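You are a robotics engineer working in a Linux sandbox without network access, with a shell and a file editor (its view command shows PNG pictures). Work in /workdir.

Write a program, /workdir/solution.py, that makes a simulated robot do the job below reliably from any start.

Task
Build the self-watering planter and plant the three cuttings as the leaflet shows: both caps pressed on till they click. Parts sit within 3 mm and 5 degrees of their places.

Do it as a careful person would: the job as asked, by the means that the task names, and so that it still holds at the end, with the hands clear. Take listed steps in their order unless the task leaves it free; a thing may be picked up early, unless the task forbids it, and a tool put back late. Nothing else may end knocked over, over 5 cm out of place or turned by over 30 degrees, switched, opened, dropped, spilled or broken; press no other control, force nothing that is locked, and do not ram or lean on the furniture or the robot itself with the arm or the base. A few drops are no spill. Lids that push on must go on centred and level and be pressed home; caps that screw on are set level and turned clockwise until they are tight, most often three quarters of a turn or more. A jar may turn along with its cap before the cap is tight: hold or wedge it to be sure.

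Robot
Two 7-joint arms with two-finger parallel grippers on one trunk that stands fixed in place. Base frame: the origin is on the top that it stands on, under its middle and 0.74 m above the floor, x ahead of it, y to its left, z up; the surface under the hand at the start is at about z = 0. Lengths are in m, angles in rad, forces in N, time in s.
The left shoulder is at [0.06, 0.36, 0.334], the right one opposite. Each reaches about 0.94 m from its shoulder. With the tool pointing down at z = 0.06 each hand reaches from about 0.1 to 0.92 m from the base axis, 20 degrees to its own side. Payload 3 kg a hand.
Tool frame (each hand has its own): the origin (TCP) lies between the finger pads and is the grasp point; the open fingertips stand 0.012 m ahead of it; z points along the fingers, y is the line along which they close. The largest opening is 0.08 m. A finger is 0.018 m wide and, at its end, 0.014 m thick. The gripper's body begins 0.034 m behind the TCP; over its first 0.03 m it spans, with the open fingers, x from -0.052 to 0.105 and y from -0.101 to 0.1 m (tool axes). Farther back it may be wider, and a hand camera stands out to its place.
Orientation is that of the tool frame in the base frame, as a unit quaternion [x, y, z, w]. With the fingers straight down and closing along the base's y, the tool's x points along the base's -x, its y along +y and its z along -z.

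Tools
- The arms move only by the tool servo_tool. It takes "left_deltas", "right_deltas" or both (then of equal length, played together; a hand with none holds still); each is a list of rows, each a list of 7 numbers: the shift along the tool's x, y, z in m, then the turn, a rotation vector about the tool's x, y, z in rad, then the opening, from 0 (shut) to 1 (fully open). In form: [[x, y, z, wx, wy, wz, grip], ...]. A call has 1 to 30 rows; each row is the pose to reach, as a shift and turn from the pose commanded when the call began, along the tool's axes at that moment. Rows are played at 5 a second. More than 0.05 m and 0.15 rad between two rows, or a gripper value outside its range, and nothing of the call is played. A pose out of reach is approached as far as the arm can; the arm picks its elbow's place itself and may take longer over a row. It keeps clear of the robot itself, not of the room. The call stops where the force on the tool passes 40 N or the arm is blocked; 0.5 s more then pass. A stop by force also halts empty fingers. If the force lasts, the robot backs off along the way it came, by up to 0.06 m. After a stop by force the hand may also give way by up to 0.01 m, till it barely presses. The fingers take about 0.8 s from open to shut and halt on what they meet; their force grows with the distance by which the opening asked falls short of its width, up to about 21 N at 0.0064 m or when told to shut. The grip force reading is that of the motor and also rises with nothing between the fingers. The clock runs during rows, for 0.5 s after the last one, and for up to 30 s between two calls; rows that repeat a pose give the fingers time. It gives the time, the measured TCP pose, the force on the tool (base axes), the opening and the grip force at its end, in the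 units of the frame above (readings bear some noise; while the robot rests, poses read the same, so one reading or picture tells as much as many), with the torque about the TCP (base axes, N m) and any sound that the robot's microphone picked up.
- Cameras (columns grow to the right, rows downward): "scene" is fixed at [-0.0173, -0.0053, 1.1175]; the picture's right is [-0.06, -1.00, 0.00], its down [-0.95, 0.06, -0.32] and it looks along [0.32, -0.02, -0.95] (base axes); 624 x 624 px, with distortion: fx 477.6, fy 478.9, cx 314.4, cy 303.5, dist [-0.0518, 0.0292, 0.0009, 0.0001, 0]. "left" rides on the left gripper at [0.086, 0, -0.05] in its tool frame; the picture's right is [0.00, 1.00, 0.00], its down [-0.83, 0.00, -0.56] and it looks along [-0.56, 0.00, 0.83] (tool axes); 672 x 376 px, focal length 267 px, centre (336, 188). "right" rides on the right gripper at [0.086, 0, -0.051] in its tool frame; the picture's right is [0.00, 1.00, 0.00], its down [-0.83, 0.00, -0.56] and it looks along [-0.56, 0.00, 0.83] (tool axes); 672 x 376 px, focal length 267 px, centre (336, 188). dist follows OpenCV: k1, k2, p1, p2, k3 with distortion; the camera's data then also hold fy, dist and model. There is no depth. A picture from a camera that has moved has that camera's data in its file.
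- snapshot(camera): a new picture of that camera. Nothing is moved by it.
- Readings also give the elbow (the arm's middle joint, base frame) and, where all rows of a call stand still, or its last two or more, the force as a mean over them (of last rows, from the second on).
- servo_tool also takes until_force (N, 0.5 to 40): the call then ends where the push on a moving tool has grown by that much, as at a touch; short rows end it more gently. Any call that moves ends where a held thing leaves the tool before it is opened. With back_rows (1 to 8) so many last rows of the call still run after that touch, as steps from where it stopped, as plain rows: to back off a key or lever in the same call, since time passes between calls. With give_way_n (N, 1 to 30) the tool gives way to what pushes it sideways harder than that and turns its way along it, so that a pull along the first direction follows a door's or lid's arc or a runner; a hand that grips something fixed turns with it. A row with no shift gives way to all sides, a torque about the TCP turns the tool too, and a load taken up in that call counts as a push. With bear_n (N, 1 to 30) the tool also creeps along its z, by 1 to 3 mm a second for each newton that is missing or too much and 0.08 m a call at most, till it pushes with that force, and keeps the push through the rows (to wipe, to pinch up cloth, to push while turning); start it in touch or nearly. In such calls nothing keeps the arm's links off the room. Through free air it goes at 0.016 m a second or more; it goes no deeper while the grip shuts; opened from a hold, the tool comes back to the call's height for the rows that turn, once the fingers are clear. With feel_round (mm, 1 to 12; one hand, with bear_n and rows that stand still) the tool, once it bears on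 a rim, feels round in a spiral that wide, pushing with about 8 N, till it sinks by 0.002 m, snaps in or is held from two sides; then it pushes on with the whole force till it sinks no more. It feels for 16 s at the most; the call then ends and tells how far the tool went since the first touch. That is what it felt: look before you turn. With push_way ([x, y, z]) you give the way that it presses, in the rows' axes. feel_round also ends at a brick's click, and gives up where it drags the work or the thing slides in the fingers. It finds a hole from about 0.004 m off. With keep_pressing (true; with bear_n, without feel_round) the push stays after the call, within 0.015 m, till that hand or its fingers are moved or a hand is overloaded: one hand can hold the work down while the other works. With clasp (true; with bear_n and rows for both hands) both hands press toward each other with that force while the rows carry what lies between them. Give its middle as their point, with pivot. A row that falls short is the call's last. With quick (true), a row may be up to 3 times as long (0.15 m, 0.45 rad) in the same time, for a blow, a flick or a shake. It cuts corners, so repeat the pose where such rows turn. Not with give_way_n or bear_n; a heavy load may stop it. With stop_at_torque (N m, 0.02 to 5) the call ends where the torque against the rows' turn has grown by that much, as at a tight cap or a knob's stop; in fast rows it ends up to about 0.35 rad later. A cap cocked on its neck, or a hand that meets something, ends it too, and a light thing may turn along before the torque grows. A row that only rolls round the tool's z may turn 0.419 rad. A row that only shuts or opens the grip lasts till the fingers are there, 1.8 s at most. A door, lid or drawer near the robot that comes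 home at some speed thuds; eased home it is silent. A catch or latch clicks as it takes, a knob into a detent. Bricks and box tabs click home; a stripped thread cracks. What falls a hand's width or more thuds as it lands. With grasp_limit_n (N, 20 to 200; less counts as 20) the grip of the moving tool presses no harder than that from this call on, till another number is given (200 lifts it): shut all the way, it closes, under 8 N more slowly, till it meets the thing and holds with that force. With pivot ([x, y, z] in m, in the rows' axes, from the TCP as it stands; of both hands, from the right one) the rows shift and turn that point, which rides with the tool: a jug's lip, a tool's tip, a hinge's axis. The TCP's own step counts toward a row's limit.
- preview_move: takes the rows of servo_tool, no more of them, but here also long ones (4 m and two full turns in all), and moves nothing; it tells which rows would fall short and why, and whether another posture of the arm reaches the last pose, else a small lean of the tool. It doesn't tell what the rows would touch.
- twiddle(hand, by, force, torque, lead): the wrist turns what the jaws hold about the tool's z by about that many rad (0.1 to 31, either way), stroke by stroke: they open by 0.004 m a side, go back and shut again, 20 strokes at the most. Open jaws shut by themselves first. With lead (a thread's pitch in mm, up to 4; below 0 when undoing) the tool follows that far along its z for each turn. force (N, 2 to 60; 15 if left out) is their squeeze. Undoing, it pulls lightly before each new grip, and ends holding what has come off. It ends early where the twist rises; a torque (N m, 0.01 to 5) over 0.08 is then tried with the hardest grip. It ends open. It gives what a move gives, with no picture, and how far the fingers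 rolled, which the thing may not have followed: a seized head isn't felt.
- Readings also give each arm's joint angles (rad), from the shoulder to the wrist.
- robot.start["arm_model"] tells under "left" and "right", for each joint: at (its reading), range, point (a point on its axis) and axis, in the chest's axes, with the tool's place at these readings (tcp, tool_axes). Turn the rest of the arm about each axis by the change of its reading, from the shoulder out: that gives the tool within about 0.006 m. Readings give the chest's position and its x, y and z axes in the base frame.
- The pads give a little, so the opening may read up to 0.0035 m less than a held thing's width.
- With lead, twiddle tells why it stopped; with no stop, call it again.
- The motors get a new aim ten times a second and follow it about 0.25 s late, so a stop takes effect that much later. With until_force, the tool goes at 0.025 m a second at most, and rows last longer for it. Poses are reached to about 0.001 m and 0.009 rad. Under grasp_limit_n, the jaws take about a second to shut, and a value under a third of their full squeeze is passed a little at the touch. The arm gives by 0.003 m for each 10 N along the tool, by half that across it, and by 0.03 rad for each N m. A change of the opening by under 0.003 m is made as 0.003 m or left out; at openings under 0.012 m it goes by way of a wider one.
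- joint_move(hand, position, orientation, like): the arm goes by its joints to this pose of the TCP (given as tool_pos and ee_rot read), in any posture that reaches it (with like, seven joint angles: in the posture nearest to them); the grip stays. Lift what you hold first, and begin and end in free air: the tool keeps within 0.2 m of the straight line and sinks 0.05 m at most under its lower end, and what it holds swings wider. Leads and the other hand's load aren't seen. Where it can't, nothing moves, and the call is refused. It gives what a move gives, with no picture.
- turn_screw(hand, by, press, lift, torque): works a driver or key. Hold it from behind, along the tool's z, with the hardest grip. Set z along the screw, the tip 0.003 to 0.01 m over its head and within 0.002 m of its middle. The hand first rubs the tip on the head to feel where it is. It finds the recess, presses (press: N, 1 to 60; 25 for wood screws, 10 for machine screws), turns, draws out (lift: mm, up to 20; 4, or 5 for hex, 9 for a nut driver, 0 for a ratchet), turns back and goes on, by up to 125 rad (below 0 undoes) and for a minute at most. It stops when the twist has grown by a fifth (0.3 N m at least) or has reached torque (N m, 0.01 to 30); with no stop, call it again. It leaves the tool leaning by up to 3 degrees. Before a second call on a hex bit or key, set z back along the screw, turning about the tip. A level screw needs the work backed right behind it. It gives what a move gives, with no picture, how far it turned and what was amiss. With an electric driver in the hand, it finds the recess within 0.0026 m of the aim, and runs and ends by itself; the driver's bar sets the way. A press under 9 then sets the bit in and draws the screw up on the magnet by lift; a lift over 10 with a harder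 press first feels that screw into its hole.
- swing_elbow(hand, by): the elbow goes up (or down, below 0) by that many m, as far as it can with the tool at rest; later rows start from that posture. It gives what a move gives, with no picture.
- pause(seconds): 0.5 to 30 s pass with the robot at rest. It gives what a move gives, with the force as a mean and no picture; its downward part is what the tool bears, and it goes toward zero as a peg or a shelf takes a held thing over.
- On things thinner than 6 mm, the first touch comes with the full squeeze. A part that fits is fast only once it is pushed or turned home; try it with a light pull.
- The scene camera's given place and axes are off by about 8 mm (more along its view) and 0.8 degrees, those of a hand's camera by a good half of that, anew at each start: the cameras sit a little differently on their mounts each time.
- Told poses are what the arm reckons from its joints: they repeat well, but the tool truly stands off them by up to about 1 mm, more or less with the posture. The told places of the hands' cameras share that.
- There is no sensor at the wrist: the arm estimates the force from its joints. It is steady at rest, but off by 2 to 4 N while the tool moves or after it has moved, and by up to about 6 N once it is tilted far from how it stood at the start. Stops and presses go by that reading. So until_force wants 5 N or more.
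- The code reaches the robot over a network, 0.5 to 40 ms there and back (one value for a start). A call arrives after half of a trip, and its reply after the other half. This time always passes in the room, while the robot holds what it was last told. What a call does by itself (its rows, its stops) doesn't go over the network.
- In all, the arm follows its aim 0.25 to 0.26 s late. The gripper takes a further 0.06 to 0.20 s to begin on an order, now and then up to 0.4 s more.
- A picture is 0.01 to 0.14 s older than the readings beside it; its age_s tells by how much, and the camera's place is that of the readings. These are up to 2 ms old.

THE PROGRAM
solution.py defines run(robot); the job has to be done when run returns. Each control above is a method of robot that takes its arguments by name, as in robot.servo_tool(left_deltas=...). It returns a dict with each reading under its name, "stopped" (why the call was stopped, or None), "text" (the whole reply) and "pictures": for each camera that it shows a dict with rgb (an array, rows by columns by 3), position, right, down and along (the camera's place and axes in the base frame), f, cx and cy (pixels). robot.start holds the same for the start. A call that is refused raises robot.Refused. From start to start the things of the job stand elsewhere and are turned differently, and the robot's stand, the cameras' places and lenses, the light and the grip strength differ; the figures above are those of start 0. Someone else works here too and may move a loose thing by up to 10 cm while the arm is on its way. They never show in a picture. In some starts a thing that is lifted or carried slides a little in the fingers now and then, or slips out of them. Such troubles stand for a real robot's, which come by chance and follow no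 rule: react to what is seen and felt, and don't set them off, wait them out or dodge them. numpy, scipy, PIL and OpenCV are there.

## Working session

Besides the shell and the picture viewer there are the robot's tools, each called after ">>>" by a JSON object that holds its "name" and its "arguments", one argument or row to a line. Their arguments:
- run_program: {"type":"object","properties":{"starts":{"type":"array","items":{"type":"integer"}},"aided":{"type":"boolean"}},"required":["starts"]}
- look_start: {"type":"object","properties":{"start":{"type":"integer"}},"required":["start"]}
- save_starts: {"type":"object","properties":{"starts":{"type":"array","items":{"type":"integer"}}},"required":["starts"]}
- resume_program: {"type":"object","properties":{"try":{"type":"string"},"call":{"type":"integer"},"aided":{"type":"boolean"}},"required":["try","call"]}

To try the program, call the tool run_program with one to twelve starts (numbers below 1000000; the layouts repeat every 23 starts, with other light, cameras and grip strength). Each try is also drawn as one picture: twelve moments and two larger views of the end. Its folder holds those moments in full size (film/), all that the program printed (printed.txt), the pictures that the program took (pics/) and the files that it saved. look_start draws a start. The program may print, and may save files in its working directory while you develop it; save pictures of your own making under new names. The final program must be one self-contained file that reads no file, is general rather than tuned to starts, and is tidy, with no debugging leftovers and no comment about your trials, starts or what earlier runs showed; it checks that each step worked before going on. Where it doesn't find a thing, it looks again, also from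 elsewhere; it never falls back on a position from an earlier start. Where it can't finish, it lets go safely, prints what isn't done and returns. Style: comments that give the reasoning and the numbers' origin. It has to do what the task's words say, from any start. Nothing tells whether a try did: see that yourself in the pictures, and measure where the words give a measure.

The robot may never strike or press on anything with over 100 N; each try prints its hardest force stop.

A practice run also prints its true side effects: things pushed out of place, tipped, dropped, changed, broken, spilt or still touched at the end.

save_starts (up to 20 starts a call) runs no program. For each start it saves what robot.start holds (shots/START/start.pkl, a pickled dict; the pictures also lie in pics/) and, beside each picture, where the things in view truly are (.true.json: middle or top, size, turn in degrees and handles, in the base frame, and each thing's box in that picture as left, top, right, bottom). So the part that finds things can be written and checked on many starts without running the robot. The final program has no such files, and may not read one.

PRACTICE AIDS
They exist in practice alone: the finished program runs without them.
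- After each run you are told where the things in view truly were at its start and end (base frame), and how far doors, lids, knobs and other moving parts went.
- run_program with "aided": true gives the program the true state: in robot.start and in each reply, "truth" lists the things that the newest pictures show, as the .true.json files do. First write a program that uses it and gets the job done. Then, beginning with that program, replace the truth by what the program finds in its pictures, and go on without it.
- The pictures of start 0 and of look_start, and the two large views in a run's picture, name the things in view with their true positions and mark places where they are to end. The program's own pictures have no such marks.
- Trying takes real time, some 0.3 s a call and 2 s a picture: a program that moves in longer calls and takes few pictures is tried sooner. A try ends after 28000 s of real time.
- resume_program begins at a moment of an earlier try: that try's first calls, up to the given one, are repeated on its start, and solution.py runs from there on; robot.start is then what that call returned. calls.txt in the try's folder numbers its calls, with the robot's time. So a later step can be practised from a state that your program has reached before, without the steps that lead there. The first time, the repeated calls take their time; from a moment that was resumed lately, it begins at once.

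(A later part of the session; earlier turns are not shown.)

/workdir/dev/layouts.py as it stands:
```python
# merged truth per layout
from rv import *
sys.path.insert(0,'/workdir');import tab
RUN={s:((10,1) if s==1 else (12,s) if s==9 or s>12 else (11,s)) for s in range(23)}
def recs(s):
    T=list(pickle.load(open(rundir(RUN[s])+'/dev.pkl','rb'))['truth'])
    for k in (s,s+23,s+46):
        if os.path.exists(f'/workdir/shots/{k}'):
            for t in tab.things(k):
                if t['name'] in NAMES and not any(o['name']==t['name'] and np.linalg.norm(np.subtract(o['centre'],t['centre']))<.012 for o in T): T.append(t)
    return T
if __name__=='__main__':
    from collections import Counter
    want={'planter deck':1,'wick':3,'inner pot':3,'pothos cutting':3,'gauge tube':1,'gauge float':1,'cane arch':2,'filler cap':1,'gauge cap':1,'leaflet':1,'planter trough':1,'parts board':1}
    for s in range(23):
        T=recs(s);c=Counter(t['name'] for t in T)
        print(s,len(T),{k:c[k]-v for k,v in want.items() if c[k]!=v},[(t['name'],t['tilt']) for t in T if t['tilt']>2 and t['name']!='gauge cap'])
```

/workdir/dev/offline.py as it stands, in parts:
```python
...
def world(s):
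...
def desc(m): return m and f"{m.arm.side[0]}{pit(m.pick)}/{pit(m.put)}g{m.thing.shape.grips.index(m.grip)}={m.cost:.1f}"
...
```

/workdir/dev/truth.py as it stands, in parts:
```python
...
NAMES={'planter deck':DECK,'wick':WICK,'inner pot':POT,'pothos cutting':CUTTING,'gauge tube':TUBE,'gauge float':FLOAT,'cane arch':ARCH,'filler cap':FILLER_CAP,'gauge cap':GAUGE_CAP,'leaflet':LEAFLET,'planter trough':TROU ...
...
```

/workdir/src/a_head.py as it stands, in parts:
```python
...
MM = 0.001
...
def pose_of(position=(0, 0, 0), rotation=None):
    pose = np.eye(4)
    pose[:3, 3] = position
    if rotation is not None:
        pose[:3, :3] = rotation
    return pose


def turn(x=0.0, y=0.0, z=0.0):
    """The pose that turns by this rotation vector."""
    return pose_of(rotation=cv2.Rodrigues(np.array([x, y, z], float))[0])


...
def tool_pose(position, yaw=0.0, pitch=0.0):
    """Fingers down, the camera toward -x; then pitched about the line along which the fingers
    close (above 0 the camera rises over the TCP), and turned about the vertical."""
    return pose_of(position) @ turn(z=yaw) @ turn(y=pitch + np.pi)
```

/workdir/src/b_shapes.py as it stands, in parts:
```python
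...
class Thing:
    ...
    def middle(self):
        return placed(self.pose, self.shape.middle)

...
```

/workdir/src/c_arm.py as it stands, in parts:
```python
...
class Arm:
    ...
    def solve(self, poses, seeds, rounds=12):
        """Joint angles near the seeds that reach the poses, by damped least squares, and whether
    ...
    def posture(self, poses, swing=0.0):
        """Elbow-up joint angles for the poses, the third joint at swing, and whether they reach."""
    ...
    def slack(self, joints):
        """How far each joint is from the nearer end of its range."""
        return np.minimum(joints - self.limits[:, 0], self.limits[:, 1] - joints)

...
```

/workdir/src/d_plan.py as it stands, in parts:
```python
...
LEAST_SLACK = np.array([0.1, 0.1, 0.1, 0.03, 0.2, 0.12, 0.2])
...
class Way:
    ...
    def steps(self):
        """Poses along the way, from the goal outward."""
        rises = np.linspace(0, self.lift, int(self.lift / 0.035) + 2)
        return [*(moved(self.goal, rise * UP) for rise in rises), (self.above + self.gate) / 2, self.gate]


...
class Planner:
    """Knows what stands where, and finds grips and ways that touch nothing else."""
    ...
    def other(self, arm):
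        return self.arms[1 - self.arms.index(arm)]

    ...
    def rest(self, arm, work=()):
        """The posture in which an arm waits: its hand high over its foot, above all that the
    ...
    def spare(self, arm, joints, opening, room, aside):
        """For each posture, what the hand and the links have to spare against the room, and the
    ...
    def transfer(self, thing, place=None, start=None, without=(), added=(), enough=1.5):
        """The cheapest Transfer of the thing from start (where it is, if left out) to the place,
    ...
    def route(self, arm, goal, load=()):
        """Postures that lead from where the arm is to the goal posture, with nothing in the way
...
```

```bash
cd /workdir && for s in 4 15 17 0; do echo == $s; grep -A60 "PLAN cane arch" runs/021_start$s/log.txt | grep -v "view cost\|arrived\|measure\|width" | awk '/PLAN cutting/{exit} {print}' | cut -c1-170; done
```

```text
== 4
[956s #589] PLAN cane arch right [ 413.7 -182.9   91.8] g 0 p1y90 p1y90 0.03 True
[976s #603]   hold 0.50 0.97 230 [0.  0.2 0.2] [0.6 0.4 0.3] err [-1.4  0.3 -0.8] tilt 0.7/0 yaw 90.0/-90.0
[985s #609]   hold 0.50 0.98 230 [-0.  -0.   0.1] [-0. -0.  0.] err [-2.4  0.2 -0.6] tilt 0.5/1 yaw 89.8/-90.0
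[987s #611]   hold 0.50 0.97 230 [-0.   0.   0.1] [ 0.  -0.  -0.1] err [-2.2  0.2 -1.1] tilt 0.3/1 yaw 89.9/-90.0
[993s #614]   fed True [ 0.5  0.7 -1.3] [-0.4  0.2  1.9]
[997s #617]   sits cane arch 0.89 294 0.68910635 [-0.4  0.8 -1.4] 0.45 err [-1.9  0.8 -0.9] tilt 0.4/0 yaw 90.0/-90.0
[997s #617]   TRUE ([0.341, 0.206, 0.152], [0.065, 0.24], 0, -90.0)
[999s #618] PLAN cane arch right [ 413.7 -307.7   91.7] g 0 p8y90 p8y90 0.04 True
[1018s #632]   hold 0.50 0.98 204 [0.  0.1 0.3] [0.2 0.9 0.1] err [-1.2 -1.1 -0.6] tilt 0.9/0 yaw -90.1/-90.0
[1023s #634]   posture right [-5.2 -0.1  5.1  0.2  0.1  0.   0. ] [ 1.  -0.   0.   2.1 -0.1  1.2 -0.5]
[1026s #637]   hold 0.50 0.94 204 [-0.   0.1  0.1] [-0.  -0.1  0. ] err [-1.5 -0.5 -1.7] tilt 0.8/0 yaw -89.8/-90.0
[1028s #639]   hold 0.50 0.91 202 [ 0.  -0.   0.3] [ 0.  -0.5  0. ] err [-1.3 -0.4 -1.6] tilt 0.5/1 yaw -90.3/-90.0
[1035s #642]   fed True [ 0.3  0.7 -1.6] [-0.6 -0.3  1.4]
[1038s #645]   sits cane arch 0.89 244 0.60583955 [-0.1  0.9 -1. ] 1.74 err [-2.2  0.9 -1.5] tilt 1.7/2 yaw -90.4/-90.0
[1038s #645]   TRUE ([0.338, 0.066, 0.153], [0.065, 0.24], 2, -90.0)
== 15
[1107s #681] PLAN cane arch right [ 430.3 -466.7   92.2] g 0 p6y94 p6y90 0.07 True
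[1112s #683]   posture left [-3.5  0.3  5.   0.  -1.5  0.2  0.7] [ 0.2  0.3  0.3  1.  -0.2  2.1 -0.7]
[1114s #684]   posture left [-6.8  0.   5.3 -0.1  1.   0.  -0.7] [-0.  -0.2  0.   1.  -0.   2.3  0. ]
[1134s #699]   hold 0.50 0.92 237 [-0.2  0.  -0.3] [-0.3  0.2 -0.1] err [ 1.9  0.1 -0.4] tilt 0.3/0 yaw 94.1/-86.0
[1142s #705]   hold 0.50 0.93 235 [-0.   0.1  0. ] [ 0.  -0.  -0.1] err [2.2 0.6 0.1] tilt 0.5/1 yaw 90.4/-90.0
[1143s #707]   hold 0.50 0.92 235 [-0.1 -0.  -0. ] [-0.1  0.  -0.1] err [ 1.8  0.8 -0.6] tilt 0.2/0 yaw 90.0/-90.0
[1146s #709]   fed True [ 0.9  0.1 19.9] [-1.7 -0.5 -0.4]
[1165s #710]   felt [-0.6  0.2 -2.6] [0.4 1.8 5.6]
[1169s #713]   sits cane arch 0.96 316 0.71797764 [ 0.1  0.1 -1.5] 0.82 err [ 1.9  2.  -2. ] tilt 0.8/0 yaw 89.9/-90.0
[1169s #713]   TRUE ([0.341, -0.096, 0.153], [0.065, 0.24], 0, -90.0)
[1171s #714] PLAN cane arch right [ 438.3 -591.2   92.5] g 0 p16y94 p16y90 0.10 True
[1189s #727]   hold 0.50 0.97 206 [-0.1 -0.1 -0. ] [-0.8  0.4 -0. ] err [ 1.9 -1.6 -0.4] tilt 0.7/1 yaw 93.9/-86.0
[1196s #733]   hold 0.50 0.96 205 [-0.1  0.   0. ] [0.  0.1 0.1] err [ 1.5 -0.9  0.2] tilt 0.7/1 yaw 90.0/-90.0
[1198s #735]   hold 0.50 0.94 205 [-0.1 -0.   0.1] [-0.1 -0.  -0.1] err [ 1.6 -0.7 -0.2] tilt 0.3/1 yaw 90.0/-90.0
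[1204s #738]   fed True [-0.  -0.1 -0.2] [-1.1 -1.   0.2]
[1208s #741]   sits cane arch 0.37 294 0.022859816 [ 0.8 -0.1 -0.4] 2.93 err [ 7.9  0.7 -1. ] tilt 1.7/2 yaw 87.8/-90.0
[1208s #741]   TRUE ([0.339, -0.235, 0.153], [0.065, 0.24], 2, -90.0)
[1212s #743]   posture right [-4.8 -0.1  4.9  0.1 -0.3 -0.1  0.5] [ 0.8  0.1  0.   2.1 -0.2  1.7 -0.3]
[1230s #759] inspect cane arch 5 [ 341. -235.  152.] 1.54/0.38@340,-235,152/1 1.52/0.37@340,-235,152/1 [ 2.  -0.  -0.9] tilt 1.9/2 yaw 89.8/-90.0
== 17
[1043s #693] PLAN cane arch right [ 414.9 -382.5   91.9] g 0 p10y-90 p10y90 0.07 True
[1065s #708]   hold 0.50 0.89 229 [ 0.1 -0.1  0.3] [-0.1 -0.1 -0. ] err [ 0.2 -0.  -0.5] tilt 0.1/0 yaw -90.0/-90.0
[1075s #716]   hold 0.50 0.78 277 [-0.1  0.1  0. ] [-0.4  0.2 -0.9] err [-1.5 10.1 -0.3] tilt 0.6/8 yaw 90.3/90.0
[1075s #716]   hold 3.00 0.86 280 [2.2 0.  0.6] [ 0.1  6.9 -0.2] err [-0.5 -1.9  0.1] tilt 6.6/8 yaw 89.7/90.0
[1075s #716]   hold 7.00 0.86 282 [ 2.5  0.1 -0.3] [ 0.1  6.8 -0.3] err [-0.6 -2.1  1. ] tilt 6.6/8 yaw 89.8/90.0
[1078s #718]   hold 0.50 0.88 274 [-0.4  0.  -0.1] [0.  0.3 0.1] err [-0.1 -2.5  0. ] tilt 0.7/1 yaw 89.8/90.0
[1085s #721]   fed True [ 0.2 -0.6  0. ] [-2.1 -3.2 -0.6]
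[1088s #724]   sits cane arch 0.91 309 0.64252996 [ 0.8 -0.5 -0.2] 0.50 err [ 0.2 -1.8 -0.7] tilt 0.5/1 yaw 89.8/90.0
[1088s #724]   TRUE ([0.342, 0.005, 0.153], [0.065, 0.24], 1, 90.0)
[1090s #725] PLAN cane arch right [ 414.6 -507.5   91.5] g 0 p4y90 p4y90 0.05 True
[1108s #738]   hold 0.50 0.96 261 [ 0.  -0.1 -0. ] [-0.1  0.3 -0.2] err [-0.9  0.1 -0.8] tilt 0.2/0 yaw -89.8/-90.0
[1115s #744]   hold 0.50 0.90 260 [ 0.1 -0.1 -0. ] [-0.2  0.1 -0.2] err [-0.  -1.3 -0.7] tilt 0.2/0 yaw -90.1/-90.0
[1117s #746]   hold 0.50 0.88 264 [ 0.   0.1 -0.1] [-0.1  0.2 -0.2] err [ 0.1 -1.  -1. ] tilt 0.3/0 yaw -89.9/-90.0
[1123s #749]   fed True [ 0.3 -0.  -0.5] [-2.6 -2.7  1.4]
[1127s #752]   sits cane arch 0.91 305 0.63987786 [ 0.2  0.3 -1.1] 2.23 err [ 0.5 -0.3 -1.7] tilt 2.2/2 yaw -89.8/-90.0
[1127s #752]   TRUE ([0.344, -0.135, 0.153], [0.065, 0.24], 2, -90.0)
== 0
[833s #556] PLAN cane arch right [ 416.1 -183.4   92.4] g 0 p9y90 p9y90 0.07 True
[854s #571]   hold 0.50 0.93 212 [-0.1  0.1 -0. ] [-0.   0.3  0.2] err [ 0.4 -2.1 -0.8] tilt 0.4/0 yaw 90.0/-90.0
[858s #573]   posture right [-4.9 -0.1  4.9  0.2 -0.2 -0.1  0.2] [ 0.8  0.  -0.   2.1 -0.1  1.2 -0.7]
[862s #577]   hold 0.50 0.96 213 [-0.1 -0.1  0. ] [-0.1  0.1  0.1] err [ 0.1 -2.5 -0.7] tilt 0.6/0 yaw 90.3/-90.0
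[863s #579]   hold 0.50 0.97 214 [-0.1 -0.  -0.1] [0.  0.3 0. ] err [ 0.4 -2.5 -0.4] tilt 0.5/1 yaw 90.3/-90.0
[868s #582]   fed True [ 0.   0.6 19.5] [ 0.5 -1.1 -1.2]
[886s #583]   felt [ 0.   1.4 -1.7] [ 0.3 -5.   7.7]
[890s #586]   sits cane arch 0.91 264 0.68773806 [ 0.2  1.2 -1.1] 1.22 err [ 0.8  0.2 -1.6] tilt 1.2/1 yaw 90.1/-90.0
[890s #586]   TRUE ([0.342, 0.204, 0.153], [0.065, 0.24], 1, -90.0)
[893s #588] PLAN cane arch right [ 416. -308.   91.] g 0 p4y90 p4y90 0.03 True
[900s #591]   posture right [ 8.3  0.1 -8.1 -0.1 -0.6  0.1  0.3] [ 0.6 -0.1  0.   2.1 -0.1  1.1 -0.9]
[913s #602]   hold 0.50 0.97 238 [-0.1 -0.  -0.2] [-0.1  0.1 -0.1] err [-0.3  0.1 -1.8] tilt 0.2/0 yaw 90.1/-90.0
[919s #607]   hold 0.50 0.89 241 [ 0.   0.  -0.1] [-0.   0.2 -0.1] err [-0.  -0.6 -1.1] tilt 0.5/0 yaw 90.2/-90.0
[921s #609]   hold 0.50 0.92 238 [-0.  0. -0.] [ 0.  -0.3 -0. ] err [-0.3 -0.3 -1. ] tilt 0.2/0 yaw 90.2/-90.0
[927s #612]   fed True [ 0.5 -0.  -1.1] [ 0.3 -3.3  1.6]
[931s #615]   sits cane arch 0.92 269 0.74478054 [-0.2 -0.  -1.3] 0.52 err [ 1.2 -0.5 -0.8] tilt 0.5/0 yaw 90.2/-90.0
[931s #615]   TRUE ([0.341, 0.065, 0.152], [0.065, 0.24], 0, -90.0)
```

```bash
cd /workdir && for s in 9 5; do echo == $s; grep -A160 "PLAN cutting" runs/021_start$s/log.txt | grep -v "view cost\|arrived\|width\|measure cutting\|posture" | awk '/measure deck/{exit} {print}' | cut -c1-150; done
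```

```text
== 9
[1084s #624] PLAN cutting right [   2.6 -565.5   60. ] g 0 p37y-111 p37y94 0.56 [380. 184.   0.]
[1126s #640]   hold 0.50 0.90 110 [ 0.2 -0.1  0.1] [0.1 0.2 0.1] err [-0.9 -2.2  0.4] tilt 0.4/0 yaw 76.4/76.0
[1145s #652]   hold 0.50 0.91 110 [ 0.2 -0.  -0. ] [-0.3  0.   0.1] err [0.2 0.1 0.3] tilt 0.3/0 yaw -78.7/-79.0
[1146s #654]   hold 0.50 0.90 111 [ 0.1 -0.  -0. ] [-0.1 -0.1 -0. ] err [0.3 0.5 0.5] tilt 0.4/1 yaw -78.7/-79.0
[1151s #657]   fed True [ 0.9 -0.3  0.2] [-0.7  3.3  1.6]
[1154s #660]   TRUE ([0.38, 0.183, 0.06], [0.0, 0.12], 0, -79.0)
[1156s #661] PLAN gauge tube right [  95.6 -497.8   47.5] g 1 p50y-82 p50y32 2.69 True
[1185s #671]   measure gauge tube 0.83 106 0.78230304 [0.1 1.6 0. ] err [-0.3 -0.2 -0.5] tilt 0.0/0
[1185s #671]   measure gauge tube 0.83 106 0.7827822 [-0.  0. -0.] err [-0.3 -0.2 -0.5] tilt 0.0/0
[1187s #673]   measure gauge tube 0.96 114 0.7576663 [ 0.3 -0.5  0.1] err [-0.  -0.7 -0.4] tilt 0.0/0
[1187s #673]   measure gauge tube 0.87 221 0.7630386 [-0.1  0.1  0.4] err [-0.1 -0.6 -0.1] tilt 0.0/0
[1191s #676]   measure gauge tube 0.89 380 0.75354767 [0.1 0.1 0.7] err [ 0.  -0.6  0.2] tilt 0.0/0
[1195s #679]   hold 0.50 0.94 108 [0.4 0.1 0.1] [ 0.  -0.3 -0. ] err [ 0.6 -0.8  0.5] tilt 0.2/1
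[1208s #688]   hold 0.50 0.93 109 [ 0.1  0.  -0.1] [ 0.1 -0.1  0. ] err [-0.1 -0.4  0.2] tilt 0.3/1
== 5
[1048s #708] PLAN cutting right [496.7 -99.1  60. ] g 0 p43y-119 p43y-150 0.51 True
[1071s #724]   hold 0.50 1.00 112 [ 0.2 -0.1  0.3] [-0.   0.1 -0.2] err [-2.3  2.5 -0.8] tilt 0.3/0 yaw -59.3/-60.0
[1089s #735]   hold 0.50 0.96 113 [-0.1  0.   0.2] [ 0.4  0.1 -0.1] err [-0.6  2.6 -0.9] tilt 0.6/0 yaw -89.4/-90.0
[1089s #735]   measure pot 0.97 64 0.8125902 [-1.5  0.4 -0. ] err [-2.1  0.  -0. ] tilt 0.0/0
[1091s #737]   hold 0.50 0.96 113 [-0.1  0.   0.1] [ 0.1  0.1 -0.1] err [-0.8  2.7 -0.8] tilt 0.1/1 yaw -89.8/-90.0
[1091s #737]   measure pot 0.99 68 0.8878579 [-0.1 -0.1 -0. ] err [-2.3 -0.1 -0. ] tilt 0.0/0
[1100s #740]   fed True [ 0.3  0.7 -0.4] [-1.8  0.8  0.6]
[1104s #743]   sits cutting 0.86 65 0.5699759 [-0.9 -0.   0.2] 0.27 err [-1.5  1.7  0.2] tilt 0.3/0 yaw -89.9/-91.0
[1104s #743]   TRUE ([0.285, 0.215, 0.104], [0.044, 0.164], 0, -91.0)
[1105s #744] PLAN cutting right [ 526.1 -317.7   60. ] g 0 p4y147 p4y-174 0.07 True
[1126s #758]   hold 0.50 0.90 264 [ 0.6 -0.1  0.3] [-0.  -0.1 -0.7] err [ 0.2  2.9 -0.8] tilt 0.1/0 yaw -128.5/-129.0
[1143s #767]   hold 0.50 0.93 267 [0.2 0.  0.3] [-0.1  0.1  1. ] err [-1.9  2.1 -0.2] tilt 0.1/0 yaw -90.4/-90.0
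[1143s #767]   measure pot 0.93 118 0.85464233 [-0.6 -0.4 -0.1] err [-2.1  1.3 -0.1] tilt 0.0/0
[1144s #769]   hold 0.50 0.93 267 [-0.  0.  0.] [-0.   0.1  0.1] err [-1.1  2.5 -0.7] tilt 0.0/0 yaw -90.1/-90.0
[1144s #769]   measure pot 0.94 119 0.83934134 [ 0.1 -0.  -0.3] err [-2.1  1.3 -0.3] tilt 0.0/0
[1153s #772]   fed True [ 0.4  0.  -0.5] [-0.3  1.6  1.3]
[1157s #775]   sits cutting 0.96 165 0.45845318 [-0.8  0.   0.1] 0.20 err [-1.   2.3  0.1] tilt 0.2/0 yaw -89.8/-90.0
[1157s #775]   TRUE ([0.286, 0.124, 0.104], [0.044, 0.164], 0, -90.0)
[1159s #776] PLAN cutting right [ 358.8 -419.7   60. ] g 0 p36y75 p36y153 0.61 True
[1181s #793]   hold 0.50 0.85 94 [0.2 0.1 0.1] [ 0.1  0.5 -0.2] err [ 1.8  0.6 -0.2] tilt 0.5/0 yaw -167.6/-168.0
[1181s #793]   hold 3.00 0.99 96 [ 0.8 -0.1  0.9] [-0.5 -0.2  0.5] err [ 1.8  0.4 -0.6] tilt 0.2/0 yaw -168.6/-168.0
[1190s #800]   hold 0.50 0.96 96 [-0. -0.  0.] [-0.1  0.1  0.2] err [-0.2  2.4 -1.2] tilt 0.3/1 yaw -90.6/-90.0
[1190s #800]   measure pot 0.93 68 0.9004001 [-1.2  0.2 -0. ] err [-1.6  0.9 -0. ] tilt 0.0/0
[1192s #802]   hold 0.50 0.94 96 [ 0. -0. -0.] [-0.   0.1  0.1] err [-0.6  2.5 -1.2] tilt 0.3/1 yaw -90.2/-90.0
[1192s #802]   measure pot 0.93 74 0.91790813 [-0.2  0.3  0. ] err [-1.8  1.2  0. ] tilt 0.0/0
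[1201s #805]   fed True [-0.8 -0.1 -0.4] [-2.6  1.7  0.7]
[1205s #808]   sits cutting 0.91 81 0.42435297 [-1.2 -0.   0.1] 0.04 err [-0.   2.2  0.1] tilt 0.0/0 yaw -89.9/-90.0
[1205s #808]   TRUE ([0.284, 0.035, 0.104], [0.044, 0.164], 0, -90.0)
```

```bash
cd /workdir && cat dev/truth.py; ls runs/021_start9; head -c 600 runs/021_start9/printed.txt; grep -A200 "PLAN cutting" runs/021_start9/log.txt | grep -v "view cost\|arrived\|width\|measure cutting\|posture" | tail -48 | cut -c1-150
```

```text
# truth records -> Things (needs the solution's names in its globals)
NAMES={'planter deck':DECK,'wick':WICK,'inner pot':POT,'pothos cutting':CUTTING,'gauge tube':TUBE,'gauge float':FLOAT,'cane arch':ARCH,'filler cap':FILLER_CAP,'gauge cap':GAUGE_CAP,'leaflet':LEAFLET,'planter trough':TROUGH,'parts board':BOARD}
def thing_of(t):
    sh=NAMES[t['name']];c=np.array(t['centre'],float)
    if sh in(LEAFLET,BOARD,TROUGH): return Thing(sh,pose_of([c[0],c[1],0])@turn(z=t['yaw']*DEG))
    if sh is WICK and t['tilt']>80: t=dict(t,yaw=t['yaw']+90)
    return Thing(sh,pose_of(c)@turn(z=t['yaw']*DEG)@turn(y=t['tilt']*DEG)@pose_of(-sh.middle))
calls.txt
dev.pkl
film
film.png
log.txt
pics
printed.txt
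solution.py
Trouble: no grip is to be had on the wick.
Trouble: no grip is to be had on the wick.
Trouble: no grip is to be had on the wick.
Trouble: no grip is to be had on the wick.
Trouble: no grip is to be had on the wick.
The planter is built and planted.
[1503s #867]   TRUE ([0.289, -0.136, 0.153], [0.065, 0.24], 1, 90.0)
[1504s #868] PLAN cutting left [380.7 183.1  60. ] g 0 p38y-147 p38y-158 1.03 True
[1526s #883]   hold 0.50 0.96 132 [ 0.2 -0.   0.2] [-0.   0.1 -0.1] err [ 0.1  1.2 -0.8] tilt 0.2/0 yaw -79.1/-79.0
[1535s #890]   hold 0.50 0.96 133 [0. 0. 0.] [ 0.2  0.1 -0.1] err [ 0.7  2.  -0.2] tilt 0.3/0 yaw -89.5/-90.0
[1535s #890]   measure pot 1.00 82 0.8958186 [0.3 0.3 0. ] err [-0.5  0.3  0. ] tilt 0.0/0
[1536s #892]   hold 0.50 0.98 133 [ 0.  0. -0.] [ 0. -0. -0.] err [0.9 1.2 0.3] tilt 0.3/0 yaw -90.0/-90.0
[1536s #892]   measure pot 1.00 80 0.8895722 [0.  0.1 0. ] err [-0.4  0.3  0. ] tilt 0.0/0
[1545s #895]   fed True [ 0.6  0.2 -0.2] [-0.3 -5.2  0.3]
[1549s #898]   sits cutting 0.89 87 0.52704287 [ 0.6 -0.   0.2] 0.17 err [1.2 1.2 0.2] tilt 0.2/0 yaw -90.0/-90.0
[1549s #898]   TRUE ([0.236, 0.013, 0.104], [0.044, 0.164], 0, -90.0)
[1551s #899] PLAN cutting right [ 448.5 -447.4   60. ] g 0 p-5y9 p-5y-172 0.56 True
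[1572s #914]   hold 0.50 0.90 341 [0.2 0.1 0.1] [-0.  -0.1  0.1] err [-0.8 -1.7 -0.3] tilt 0.1/0 yaw 90.7/91.0
[1587s #926]   hold 0.50 0.89 340 [0.  0.1 0.1] [-0.1  0.   0.7] err [0.5 0.2 0.4] tilt 0.2/0 yaw -90.5/-90.0
[1587s #926]   measure pot 0.95 129 0.7982424 [ 0.1  0.1 -0.1] err [ 0.3 -1.  -0.1] tilt 0.0/0
[1588s #928]   hold 0.50 0.85 341 [-0.  0.  0.] [0.  0.  0.1] err [0.9 0.7 0.3] tilt 0.2/0 yaw -90.5/-90.0
[1588s #928]   measure pot 0.98 125 0.7718324 [ 0.  -0.  -0.1] err [ 0.3 -1.  -0.1] tilt 0.0/0
[1597s #931]   fed True [-0.2 -0.6  0.3] [-1.3  2.4  2. ]
[1601s #934]   sits cutting 0.95 202 0.60366094 [ 0.2 -1.7 -0. ] 1.12 err [ 0.6  1.1 -0. ] tilt 0.2/0 yaw -91.1/-91.0
[1601s #934]   TRUE ([0.236, -0.079, 0.104], [0.044, 0.164], 0, -91.0)
[1603s #935] PLAN cutting right [ 322.6 -622.9   60. ] g 0 p1y102 p1y137 1.48 [380. 184.   0.]
[1628s #949]   hold 0.50 0.91 203 [ 0.2 -0.   0.1] [-0.2 -0.3 -0.1] err [-0.8  0.9  0.6] tilt 0.4/0 yaw -57.1/-57.0
[1642s #958]   hold 0.50 0.98 203 [0.3 0.  0.1] [ 0.1 -0.  -0.1] err [-0.8  0.3 -0.5] tilt 0.4/0 yaw -21.1/-21.0
[1643s #960]   hold 0.50 0.98 204 [ 0.1  0.  -0. ] [ 0. -0. -0.] err [-1.3 -0.2  0.5] tilt 0.4/0 yaw -21.1/-21.0
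[1648s #963]   fed True [ 0.4  0.3 -0.4] [-1.9  1.1  3.4]
[1651s #966]   TRUE ([0.381, 0.183, 0.06], [0.0, 0.12], 0, -21.0)
[1653s #967] PLAN cutting left [380.1 182.4  60. ] g 0 p28y-135 p28y156 0.37 True
[1674s #982]   hold 0.50 0.95 127 [ 0.2 -0.1  0.2] [ 0.3 -0.2  0. ] err [-1.5  1.6 -0.5] tilt 0.5/0 yaw -20.9/-21.0
[1686s #992]   hold 0.50 0.95 127 [ 0.1 -0.   0. ] [-0.   0.   0.5] err [1.1 1.2 0.6] tilt 0.5/0 yaw -90.4/-90.0
[1686s #992]   measure pot 0.99 85 0.8539462 [ 0.8  0.3 -0. ] err [-0.2  0.2 -0. ] tilt 0.0/0
[1688s #994]   hold 0.50 0.94 127 [ 0.1 -0.  -0. ] [-0.  -0.1  0. ] err [0.5 1.6 0.8] tilt 0.3/0 yaw -89.9/-90.0
[1688s #994]   measure pot 0.84 82 0.9050574 [-0.1  0.1  0. ] err [-0.2  0.3  0. ] tilt 0.0/0
[1696s #997]   fed True [ 0.  -1.2  0.2] [ 0.1 -3.   0.2]
[1701s #1000]   sits cutting 0.94 96 0.5804216 [ 0.1 -0.4  0.3] 0.38 err [1.  1.8 0.3] tilt 0.1/0 yaw -90.4/-90.0
[1701s #1000]   TRUE ([0.236, -0.168, 0.104], [0.044, 0.164], 0, -90.0)
[1736s #1025]   measure deck 0.89 760 0.36110258 [-0.1  0.2 -0.3] err [ 0.1  0.1 -0.3] tilt 0.0/0 yaw -90.0/-90.0
[1736s #1025]   sits deck 0.89 755 0.36282626 [-0.  -0.  -0.4] 0.01 err [ 0.   0.1 -0.4] tilt 0.0/0 yaw -90.0/-90.0
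[1736s #1025]   sits filler cap 0.95 154 0.78879035 [ 0.1  0.5 -0.4] 0.05 err [ 0.2  0.7 -0.7] tilt 0.1/0
[1736s #1025]   sits pot 0.88 292 0.653601 [ 0.3 -0.1  0.7] 0.07 err [-0.7 -0.   0.3] tilt 0.1/0
[1736s #1025]   sits pot 0.87 287 0.669142 [0.  0.2 0.9] 0.07 err [ 0.1 -0.7  0.5] tilt 0.1/0
[1736s #1025]   sits pot 0.93 296 0.6673938 [0.9 0.2 0.9] 0.05 err [-0.   0.3  0.5] tilt 0.1/0
[1736s #1025]   sits gauge tube 0.87 52 0.43345508 [-0.1 -0.3  0.6] 0.07 err [-0.  -0.2 -0.3] tilt 0.1/0
[1736s #1025]   sits gauge cap 0.78 243 0.5446326 [0.5 0.1 0.4] 0.08 err [ 0.4 -0.1  0.6] tilt 0.0/0
[1736s #1025]   sits cane arch 0.91 1166 0.7819069 [ 1.   0.  -0.3] 0.21 err [-0.3  0.1 -0.2] tilt 0.2/0 yaw 89.9/-90.0
[1736s #1025]   sits cane arch 0.89 1122 0.80384123 [ 0.5  0.1 -0.4] 0.93 err [-0.2 -0.  -1.3] tilt 0.9/1 yaw 89.8/90.0
[1736s #1025]   sits cutting 0.90 358 0.4844284 [ 0.3  0.1 -0.3] 0.50 err [0.7 0.9 0. ] tilt 0.2/0 yaw -90.5/-90.0
[1736s #1025]   sits cutting 0.92 302 0.6496877 [ 0.4 -1.4 -0.4] 1.37 err [0.5 1.8 0.2] tilt 0.2/0 yaw -91.3/-91.0
[1736s #1025]   sits cutting 0.90 317 0.6169618 [-0.3 -0.3 -0.4] 1.00 err [0.7 1.9 0.1] tilt 0.1/0 yaw -91.0/-90.0
[1753s #1033] cpu 473.79 MB 358
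```

```bash
cd /workdir && dev/lg 021 9 '22,60p' 190 "find \|  fed\|  sits"; cat dev/why.py
```

```text
[636s #366] TROUBLE no grip is to be had on the wick
[680s #376] REFUSED joint_move it found no way there; nothing moved
[681s #377] SHORT 114, 0.253] right_elbow: [0.103, -0.3561, 0.658] right hand out of reach, approached as far as the arm can: row 5 (row 5: the arm would meet the robot's body; short by 0.01
[681s #377]   view failed the right hand was stopped: out of reach
[733s #412] inspect wick 5 [ 101. -242.   18.] 2.25/0.69@101,-242,18/0 2.21/0.67@101,-242,18/0 [ 0.1 -0.3  0. ] tilt 0.0/0
[733s #412] PLAN wick left [ 101.1 -242.3   18. ] g 0 p-32y-100 p-32y-83 9.11 True
[799s #442] PLAN deck left [266.5 207.7  18. ] g 0 p29y-85 p29y180 0.29 True
[841s #473] PLAN filler cap right [200.6 335.2  10. ] g 0 p-30y147 p-30y-178 2.80 True
[947s #531]   touch [-1.4  0.1  0.1] [ 0.  -2.8  0.5]
[949s #532]   pressed 15 [-1.1 -0.4  0. ] [-1.7  0.   2.3] False
[954s #534]   pressed 25 [-1.8  1.  -0.4] [-2.3  1.  13. ] False
[959s #536] SOUND servo_tool heard: snap
[959s #536]   pressed 35 [-2.   1.  -1.4] [-4.9  7.6 20.8] True
[963s #539] PLAN pot left [429.  45.  20.] g 0 p2y-23 p2y-108 0.21 True
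[1002s #567] PLAN pot left [ 379.7 -207.3   20. ] g 0 p8y161 p8y-76 0.48 True
[1047s #598] PLAN pot left [433.7 -53.9  20. ] g 0 p1y-10 p1y-75 0.23 True
[1084s #624] PLAN cutting right [   2.6 -565.5   60. ] g 0 p37y-111 p37y94 0.56 [380. 184.   0.]
[1156s #661] PLAN gauge tube right [  95.6 -497.8   47.5] g 1 p50y-82 p50y32 2.69 True
[1227s #698] PLAN gauge float right [ 185.2 -491.3   57.2] g 0 p57y-77 p57y16 1.52 True
[1286s #729] PLAN gauge cap right [281.7 336.1  15.3] g 0 p-9y128 p-9y49 2.65 [507.7 129.5  15. ]
[1348s #760] PLAN gauge cap left [521.8 141.8  15.3] g 0 p-29y-131 p61y56 1.08 True
[1413s #805]   touch [-0.3 -1.   3.4] [-1.5 -1.   1.6]
[1416s #806] SOUND servo_tool heard: snap stopped in row 10 (left hand): the force on the tool changed by as m
[1416s #806]   pressed 15 [-0.2 -0.6  2.6] [-0.4 -4.1 -0.2] True
[1419s #808] PLAN cane arch right [ 365.1 -382.7   92.1] g 0 p41y90 p41y90 0.56 True
[1463s #839] PLAN cane arch right [ 364.6 -508.    92. ] g 0 p12y-90 p12y90 0.06 True
[1504s #868] PLAN cutting left [380.7 183.1  60. ] g 0 p38y-147 p38y-158 1.03 True
[1551s #899] PLAN cutting right [ 448.5 -447.4   60. ] g 0 p-5y9 p-5y-172 0.56 True
[1603s #935] PLAN cutting right [ 322.6 -622.9   60. ] g 0 p1y102 p1y137 1.48 [380. 184.   0.]
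[1653s #967] PLAN cutting left [380.1 182.4  60. ] g 0 p28y-135 p28y156 0.37 True
[1753s #1033] cpu 473.79 MB 358
from offline import *
COL='tipA tipB rootA rootB body back cam stalk handle links self'.split()
def why(P,t,n=4):
    R=P.room();rows=[]
    for a in P.arms:
      for p in PITCHES:
        G=P.grip_poses(t.pose,t.shape.grips[0],p)
        for sw in (0,.5,-.5,1,-1):
          q,ok=a.posture(G,sw);g=P.gaps(a,q,t.shape.grips[0].width+.012,R)-LEAST_GAPS;sl=a.slack(q)-LEAST_SLACK
          q2,ok2=a.solve(moved(G,PICK_LIFT*UP)@pose_of([0,0,-.06]),q,15);g2=P.gaps(a,q2,t.shape.grips[0].width+.012,R)-LEAST_GAPS;sl2=a.slack(q2)-LEAST_SLACK
          for k in np.flatnonzero(ok):
            m=np.r_[g[k],sl[k]*.2,g2[k],sl2[k]*.2 if ok2[k] else np.full(7,-.05)];j=m.argmin();names=COL+[f'j{i+1}' for i in range(7)];names=names+['gate_'+x for x in names]
            rows.append((m[j],a.side,round(p/DEG),round(np.degrees(np.arctan2(-G[k,0,1],G[k,1,1]))),sw,names[j],[(names[i],round(m[i]*1e3)) for i in np.argsort(m)[1:3]]))
    rows.sort(key=lambda r:-r[0]);seen=set()
    for r in rows:
        if r[1:4] not in seen and len(seen)<n: seen.add(r[1:4]);print('  ',round(r[0]*1e3,1),*r[1:])
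if __name__=='__main__':
  for a in sys.argv[1:]:
    s,x,y=map(int,a.split(','));P=world(s);t=min(P.things,key=lambda t:np.linalg.norm(t.middle[:2]-np.array([x,y])*MM));print(a,t.shape.name,[(o.shape.name,*(o.middle[:2]*1e3).round().astype(int).tolist()) for o in P.things if o is not t and np.linalg.norm(o.middle-t.middle)<.13+o.shape.radius*.7]);why(P,t)
```

View /workdir/runs/021_start9/film.png

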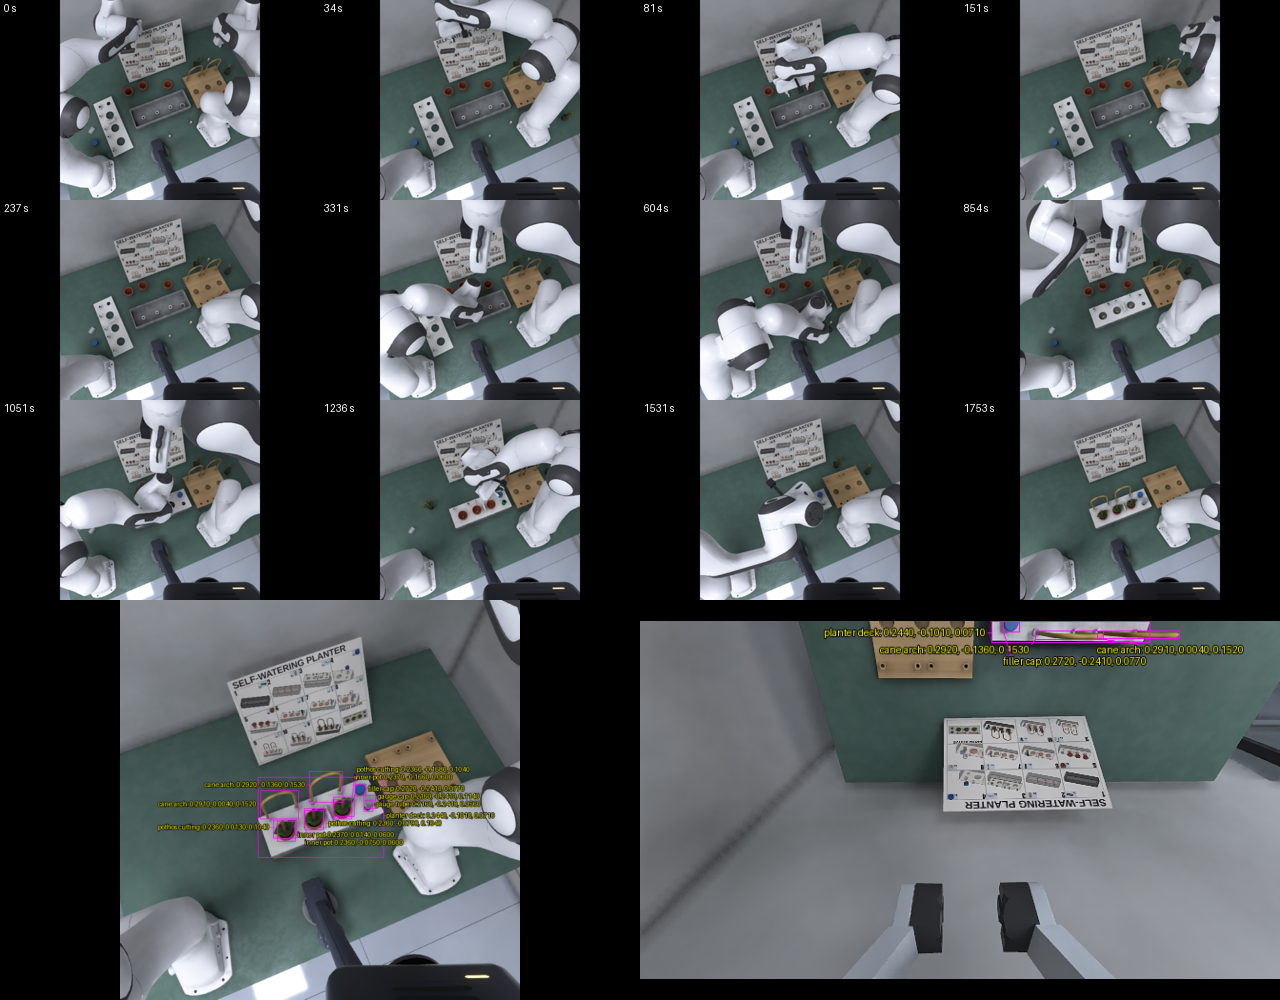

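```bash
cd /workdir && cat > dev/why2.py <<'EOF'
from offline import *
NM='hand link self j1 j2 j3 j4 j5 j6 j7'.split()
def explain(P,m):
    out=[]
    room=P.room([m.thing])
    for way,op in zip((m.pick,m.put),m.grip.openings):
        q=way.gate_joints;sh=[]
        for pose in way.steps()[::-1]:
            q=m.arm.solve(pose,q)[0][0]
            sh.append(np.r_[P.spare(m.arm,q[None],op,room,m.aside)[0]/MM,(m.arm.slack(q)-LEAST_SLACK)*100])
        sh=np.array(sh);out.append(' '.join(f'{n}={sh[:,k].min():.0f}@{sh[:,k].argmin()}' for k,n in enumerate(NM) if sh[:,k].min()<20)+f' q={q.round(1)}')
    return ' | '.join(out)
if __name__=='__main__':
  for a in sys.argv[1:]:
    s,x,y=map(int,a.split(','));P=world(s);t=min(P.things,key=lambda t:np.linalg.norm(t.middle[:2]-np.array([x,y])*MM))
    for k in range(6):
        t0=time.time();m=P.transfer(t);print(a,t.shape.name,desc(m),m and (m.aside[0].round(2),explain(P,m).split('|')[0]),f'{time.time()-t0:.1f}s',flush=True)
EOF
export OMP_NUM_THREADS=1; nproc; ./py dev/why2.py 9,101,-242
```

```text
1
9,101,-242 wick l-32/-32g0=6.7 (np.float64(1.05), 'hand=0@4 self=1@2 q=[ 0.7  0.8  0.6  2.  -2.1  0.1  1.3] ') 4.5s
9,101,-242 wick None None 4.0s
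9,101,-242 wick l-34/-34g0=6.3 (np.float64(1.05), 'hand=0@4 self=0@2 q=[ 0.5  1.   0.8  2.  -2.1  0.3  1.3] ') 3.9s
9,101,-242 wick None None 3.8s
9,101,-242 wick l-30/-30g0=7.2 (np.float64(1.05), 'hand=0@4 self=1@2 q=[ 0.6  0.9  0.7  2.  -1.7  0.1  0.8] ') 4.1s
9,101,-242 wick None None 3.9s
```

```bash
cd /workdir && cat > /tmp/p6.py <<'EOF'
from why2 import *
P=world(9);t=min(P.things,key=lambda t:np.linalg.norm(t.middle[:2]-np.array([101,-242])*MM))
G=Planner.spare.__globals__
for b in (0,.7,1.05,1.4,1.75,-1.4):
    P.rest=lambda arm,work=(),b=b: arm.posture(pose_of(arm.base) @ turn(z=b if arm.side=='right' else 0) @ tool_pose([0.3, 0, 0.72]))[0][0]
    print(b,[desc(P.transfer(t)) for k in range(4)],flush=True)
del P.rest
for g in (.04,.03):
    G['OTHER_ARM_GAP']=g
    print(g,[desc(P.transfer(t)) for k in range(4)],flush=True)
EOF
export OMP_NUM_THREADS=1; ./py /tmp/p6.py; grep -h "SHORT" runs/0[12]*/log.txt | sed 's/.*\(row [0-9]*: [^;)]*\).*/\1/' | sed 's/row [0-9]*//' | sort | uniq -c
```

```text
0 [None, None, None, None]
0.7 [None, None, None, 'l-31/-31g0=7.2']
1.05 ['l-32/-32g0=6.6', None, None, 'l-32/-32g0=6.7']
1.4 ['l-30/-30g0=7.3', 'l-33/-33g0=6.6', None, 'l-33/-33g0=6.4']
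1.75 ['l-33/-33g0=6.9', 'l-30/-30g0=7.1', 'l-31/-31g0=6.9', 'l-33/-33g0=6.5']
-1.4 ['l-31/-31g0=7.1', None, None, None]
0.04 ['l-25/-25g0=4.8', 'l-27/-27g0=4.9', 'l-25/-25g0=4.8', 'l-25/-25g0=4.8']
0.03 ['l-24/-24g0=3.0', 'l-24/-24g0=3.1', 'l-23/-23g0=3.1', 'l-22/-22g0=3.1']
     47 : the arm would meet the robot's body
```

```bash
cd /workdir && cat > /tmp/p6.py <<'EOF'
from why2 import *
P=world(9);t=min(P.things,key=lambda t:np.linalg.norm(t.middle[:2]-np.array([101,-242])*MM))
a=P.arms[1]
for r,z in ((.3,.72),(.25,.72),(.2,.72),(.2,.76)):
    out=[]
    for b in (0,1.05,1.4,1.75):
        q,ok=a.posture(pose_of(a.base) @ turn(z=b) @ tool_pose([r, 0, z]));out.append((int(P.spare(a,q,.08,P.room(),P.rest(P.arms[0]))[0,2]/MM),bool(ok[0])))
    print(r,z,out,q.round(2),a.slack(q).min().round(2))
for r,b in ((.22,1.4),(.22,1.75)):
    P.rest=lambda arm,work=(),b=b: arm.posture(pose_of(arm.base) @ turn(z=b if arm.side=='right' else 0) @ tool_pose([r, 0, 0.72]))[0][0]
    print(r,b,[desc(P.transfer(t)) for k in range(6)],flush=True)
EOF
export OMP_NUM_THREADS=1; ./py /tmp/p6.py; cat > /tmp/p7.py <<'EOF'
from offline import *
import glob
np.set_printoptions(suppress=True,precision=2,linewidth=170)
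for r,s in ((21,15),(21,3),(21,9)):
    d=pickle.load(open(f'/workdir/runs/{r:03d}_start{s}/dev.pkl','rb'))
    for n in d['noways']:
        P=world(s);P.fence=n['fence'];SH={x.name:x for x in NAMES.values()}
        P.things=[Thing(SH[a],p) for a,p,h in n['things'] if not h]
        for a,q in zip(P.arms,n['joints']):a.joints=q;a.width=n['width']
        arm=P.arms[n['side']=='right'];o=P.other(arm)
        qs=np.linspace(arm.joints,n['goal'],9)
        print(s,arm.side,arm.joints,n['goal'],'other',o.joints);print((P.spare(arm,qs,arm.width,P.room(),o.joints)/MM).T.round().astype(int),[P.route(arm,n['goal']) is not None for k in range(3)])
EOF
./py /tmp/p7.py
```

```text
0.3 0.72 [(48, True), (48, True), (48, True), (11, True)] [[ 1.75 -0.47  0.    1.48 -0.    2.13  0.  ]] 0.99
0.25 0.72 [(48, True), (48, True), (48, True), (48, True)] [[ 1.75 -0.59  0.    1.56  0.    2.17  0.  ]] 0.95
0.2 0.72 [(48, True), (48, True), (48, True), (48, True)] [[ 1.75 -0.71  0.    1.62  0.    2.23 -0.  ]] 0.9
0.2 0.76 [(48, True), (48, True), (48, True), (48, True)] [[ 1.75 -0.59  0.    1.4  -0.    2.33  0.  ]] 0.79
0.22 1.4 [None, None, None, None, 'l-33/-33g0=6.4', None]
0.22 1.75 [None, None, None, 'l-32/-32g0=6.9', None, 'l-30/-30g0=7.1']
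15 left [ 1.   -0.47  0.02  1.48  0.01  2.13 -0.01] [ 0.85  0.77  0.5   1.36 -0.09  1.1  -1.61] other [ 0.7  -0.47  0.    1.48  0.    2.13  0.  ]
[[  30   30   30   30   30   30   30   30   30]
 [  89  136  183  227  269  307  340  367  298]
 [  30  -52 -119 -128 -131  -70    9   48   24]] [True, False, False]
15 left [ 1.   -0.47  0.02  1.48  0.01  2.13 -0.01] [ 0.75  1.13  1.    0.97 -0.66  1.55  0.98] other [ 0.7  -0.47  0.    1.48  0.    2.13  0.  ]
[[  30   30   30   30   30   30   30   30   30]
 [  89  153  215  272  321  362  392  368  298]
 [  30  -74 -124 -128 -130  -56   -2  -13   14]] [True, True, True]
3 right [-0.9  -0.18  0.01  2.8   0.43  0.84  0.53] [ 0.11  0.14  0.    2.89 -0.67  1.15 -0.08] other [ 0.   -0.47  0.    1.48  0.    2.13  0.01]
[[ 30  15   1   8 -15 -18 -21 -12  20]
 [153 189 193  35  23  16  -5   0  23]
 [ 48  48  48  48  48  48  48  35  16]] [False, False, False]
3 left [ 1.09  0.52  0.07  1.8  -0.05  0.82 -1.16] [ 1.05 -0.47  0.    1.48 -0.    2.13  0.  ] other [ 0.7  -0.47  0.    1.48  0.    2.13 -0.01]
[[  30   30   30   30   30   30   30   30   30]
 [ 256  339  351  355  326  290  253  217  181]
 [  48   48   18  -67 -130 -104 -110  -50   31]] [True, True, True]
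9 right [ 0.85 -0.24  0.05  2.84  0.43  0.68  0.9 ] [2.26 0.   0.   2.86 0.19 0.93 0.08] other [ 0.   -0.47  0.    1.48  0.    2.13  0.  ]
[[ 30  30  30  30  30  30  30  30  30]
 [251 237 224 211 198 186 173 162 151]
 [ 48  48  42  -9 -62 -52 -91 -41  14]] [True, True, False]
```

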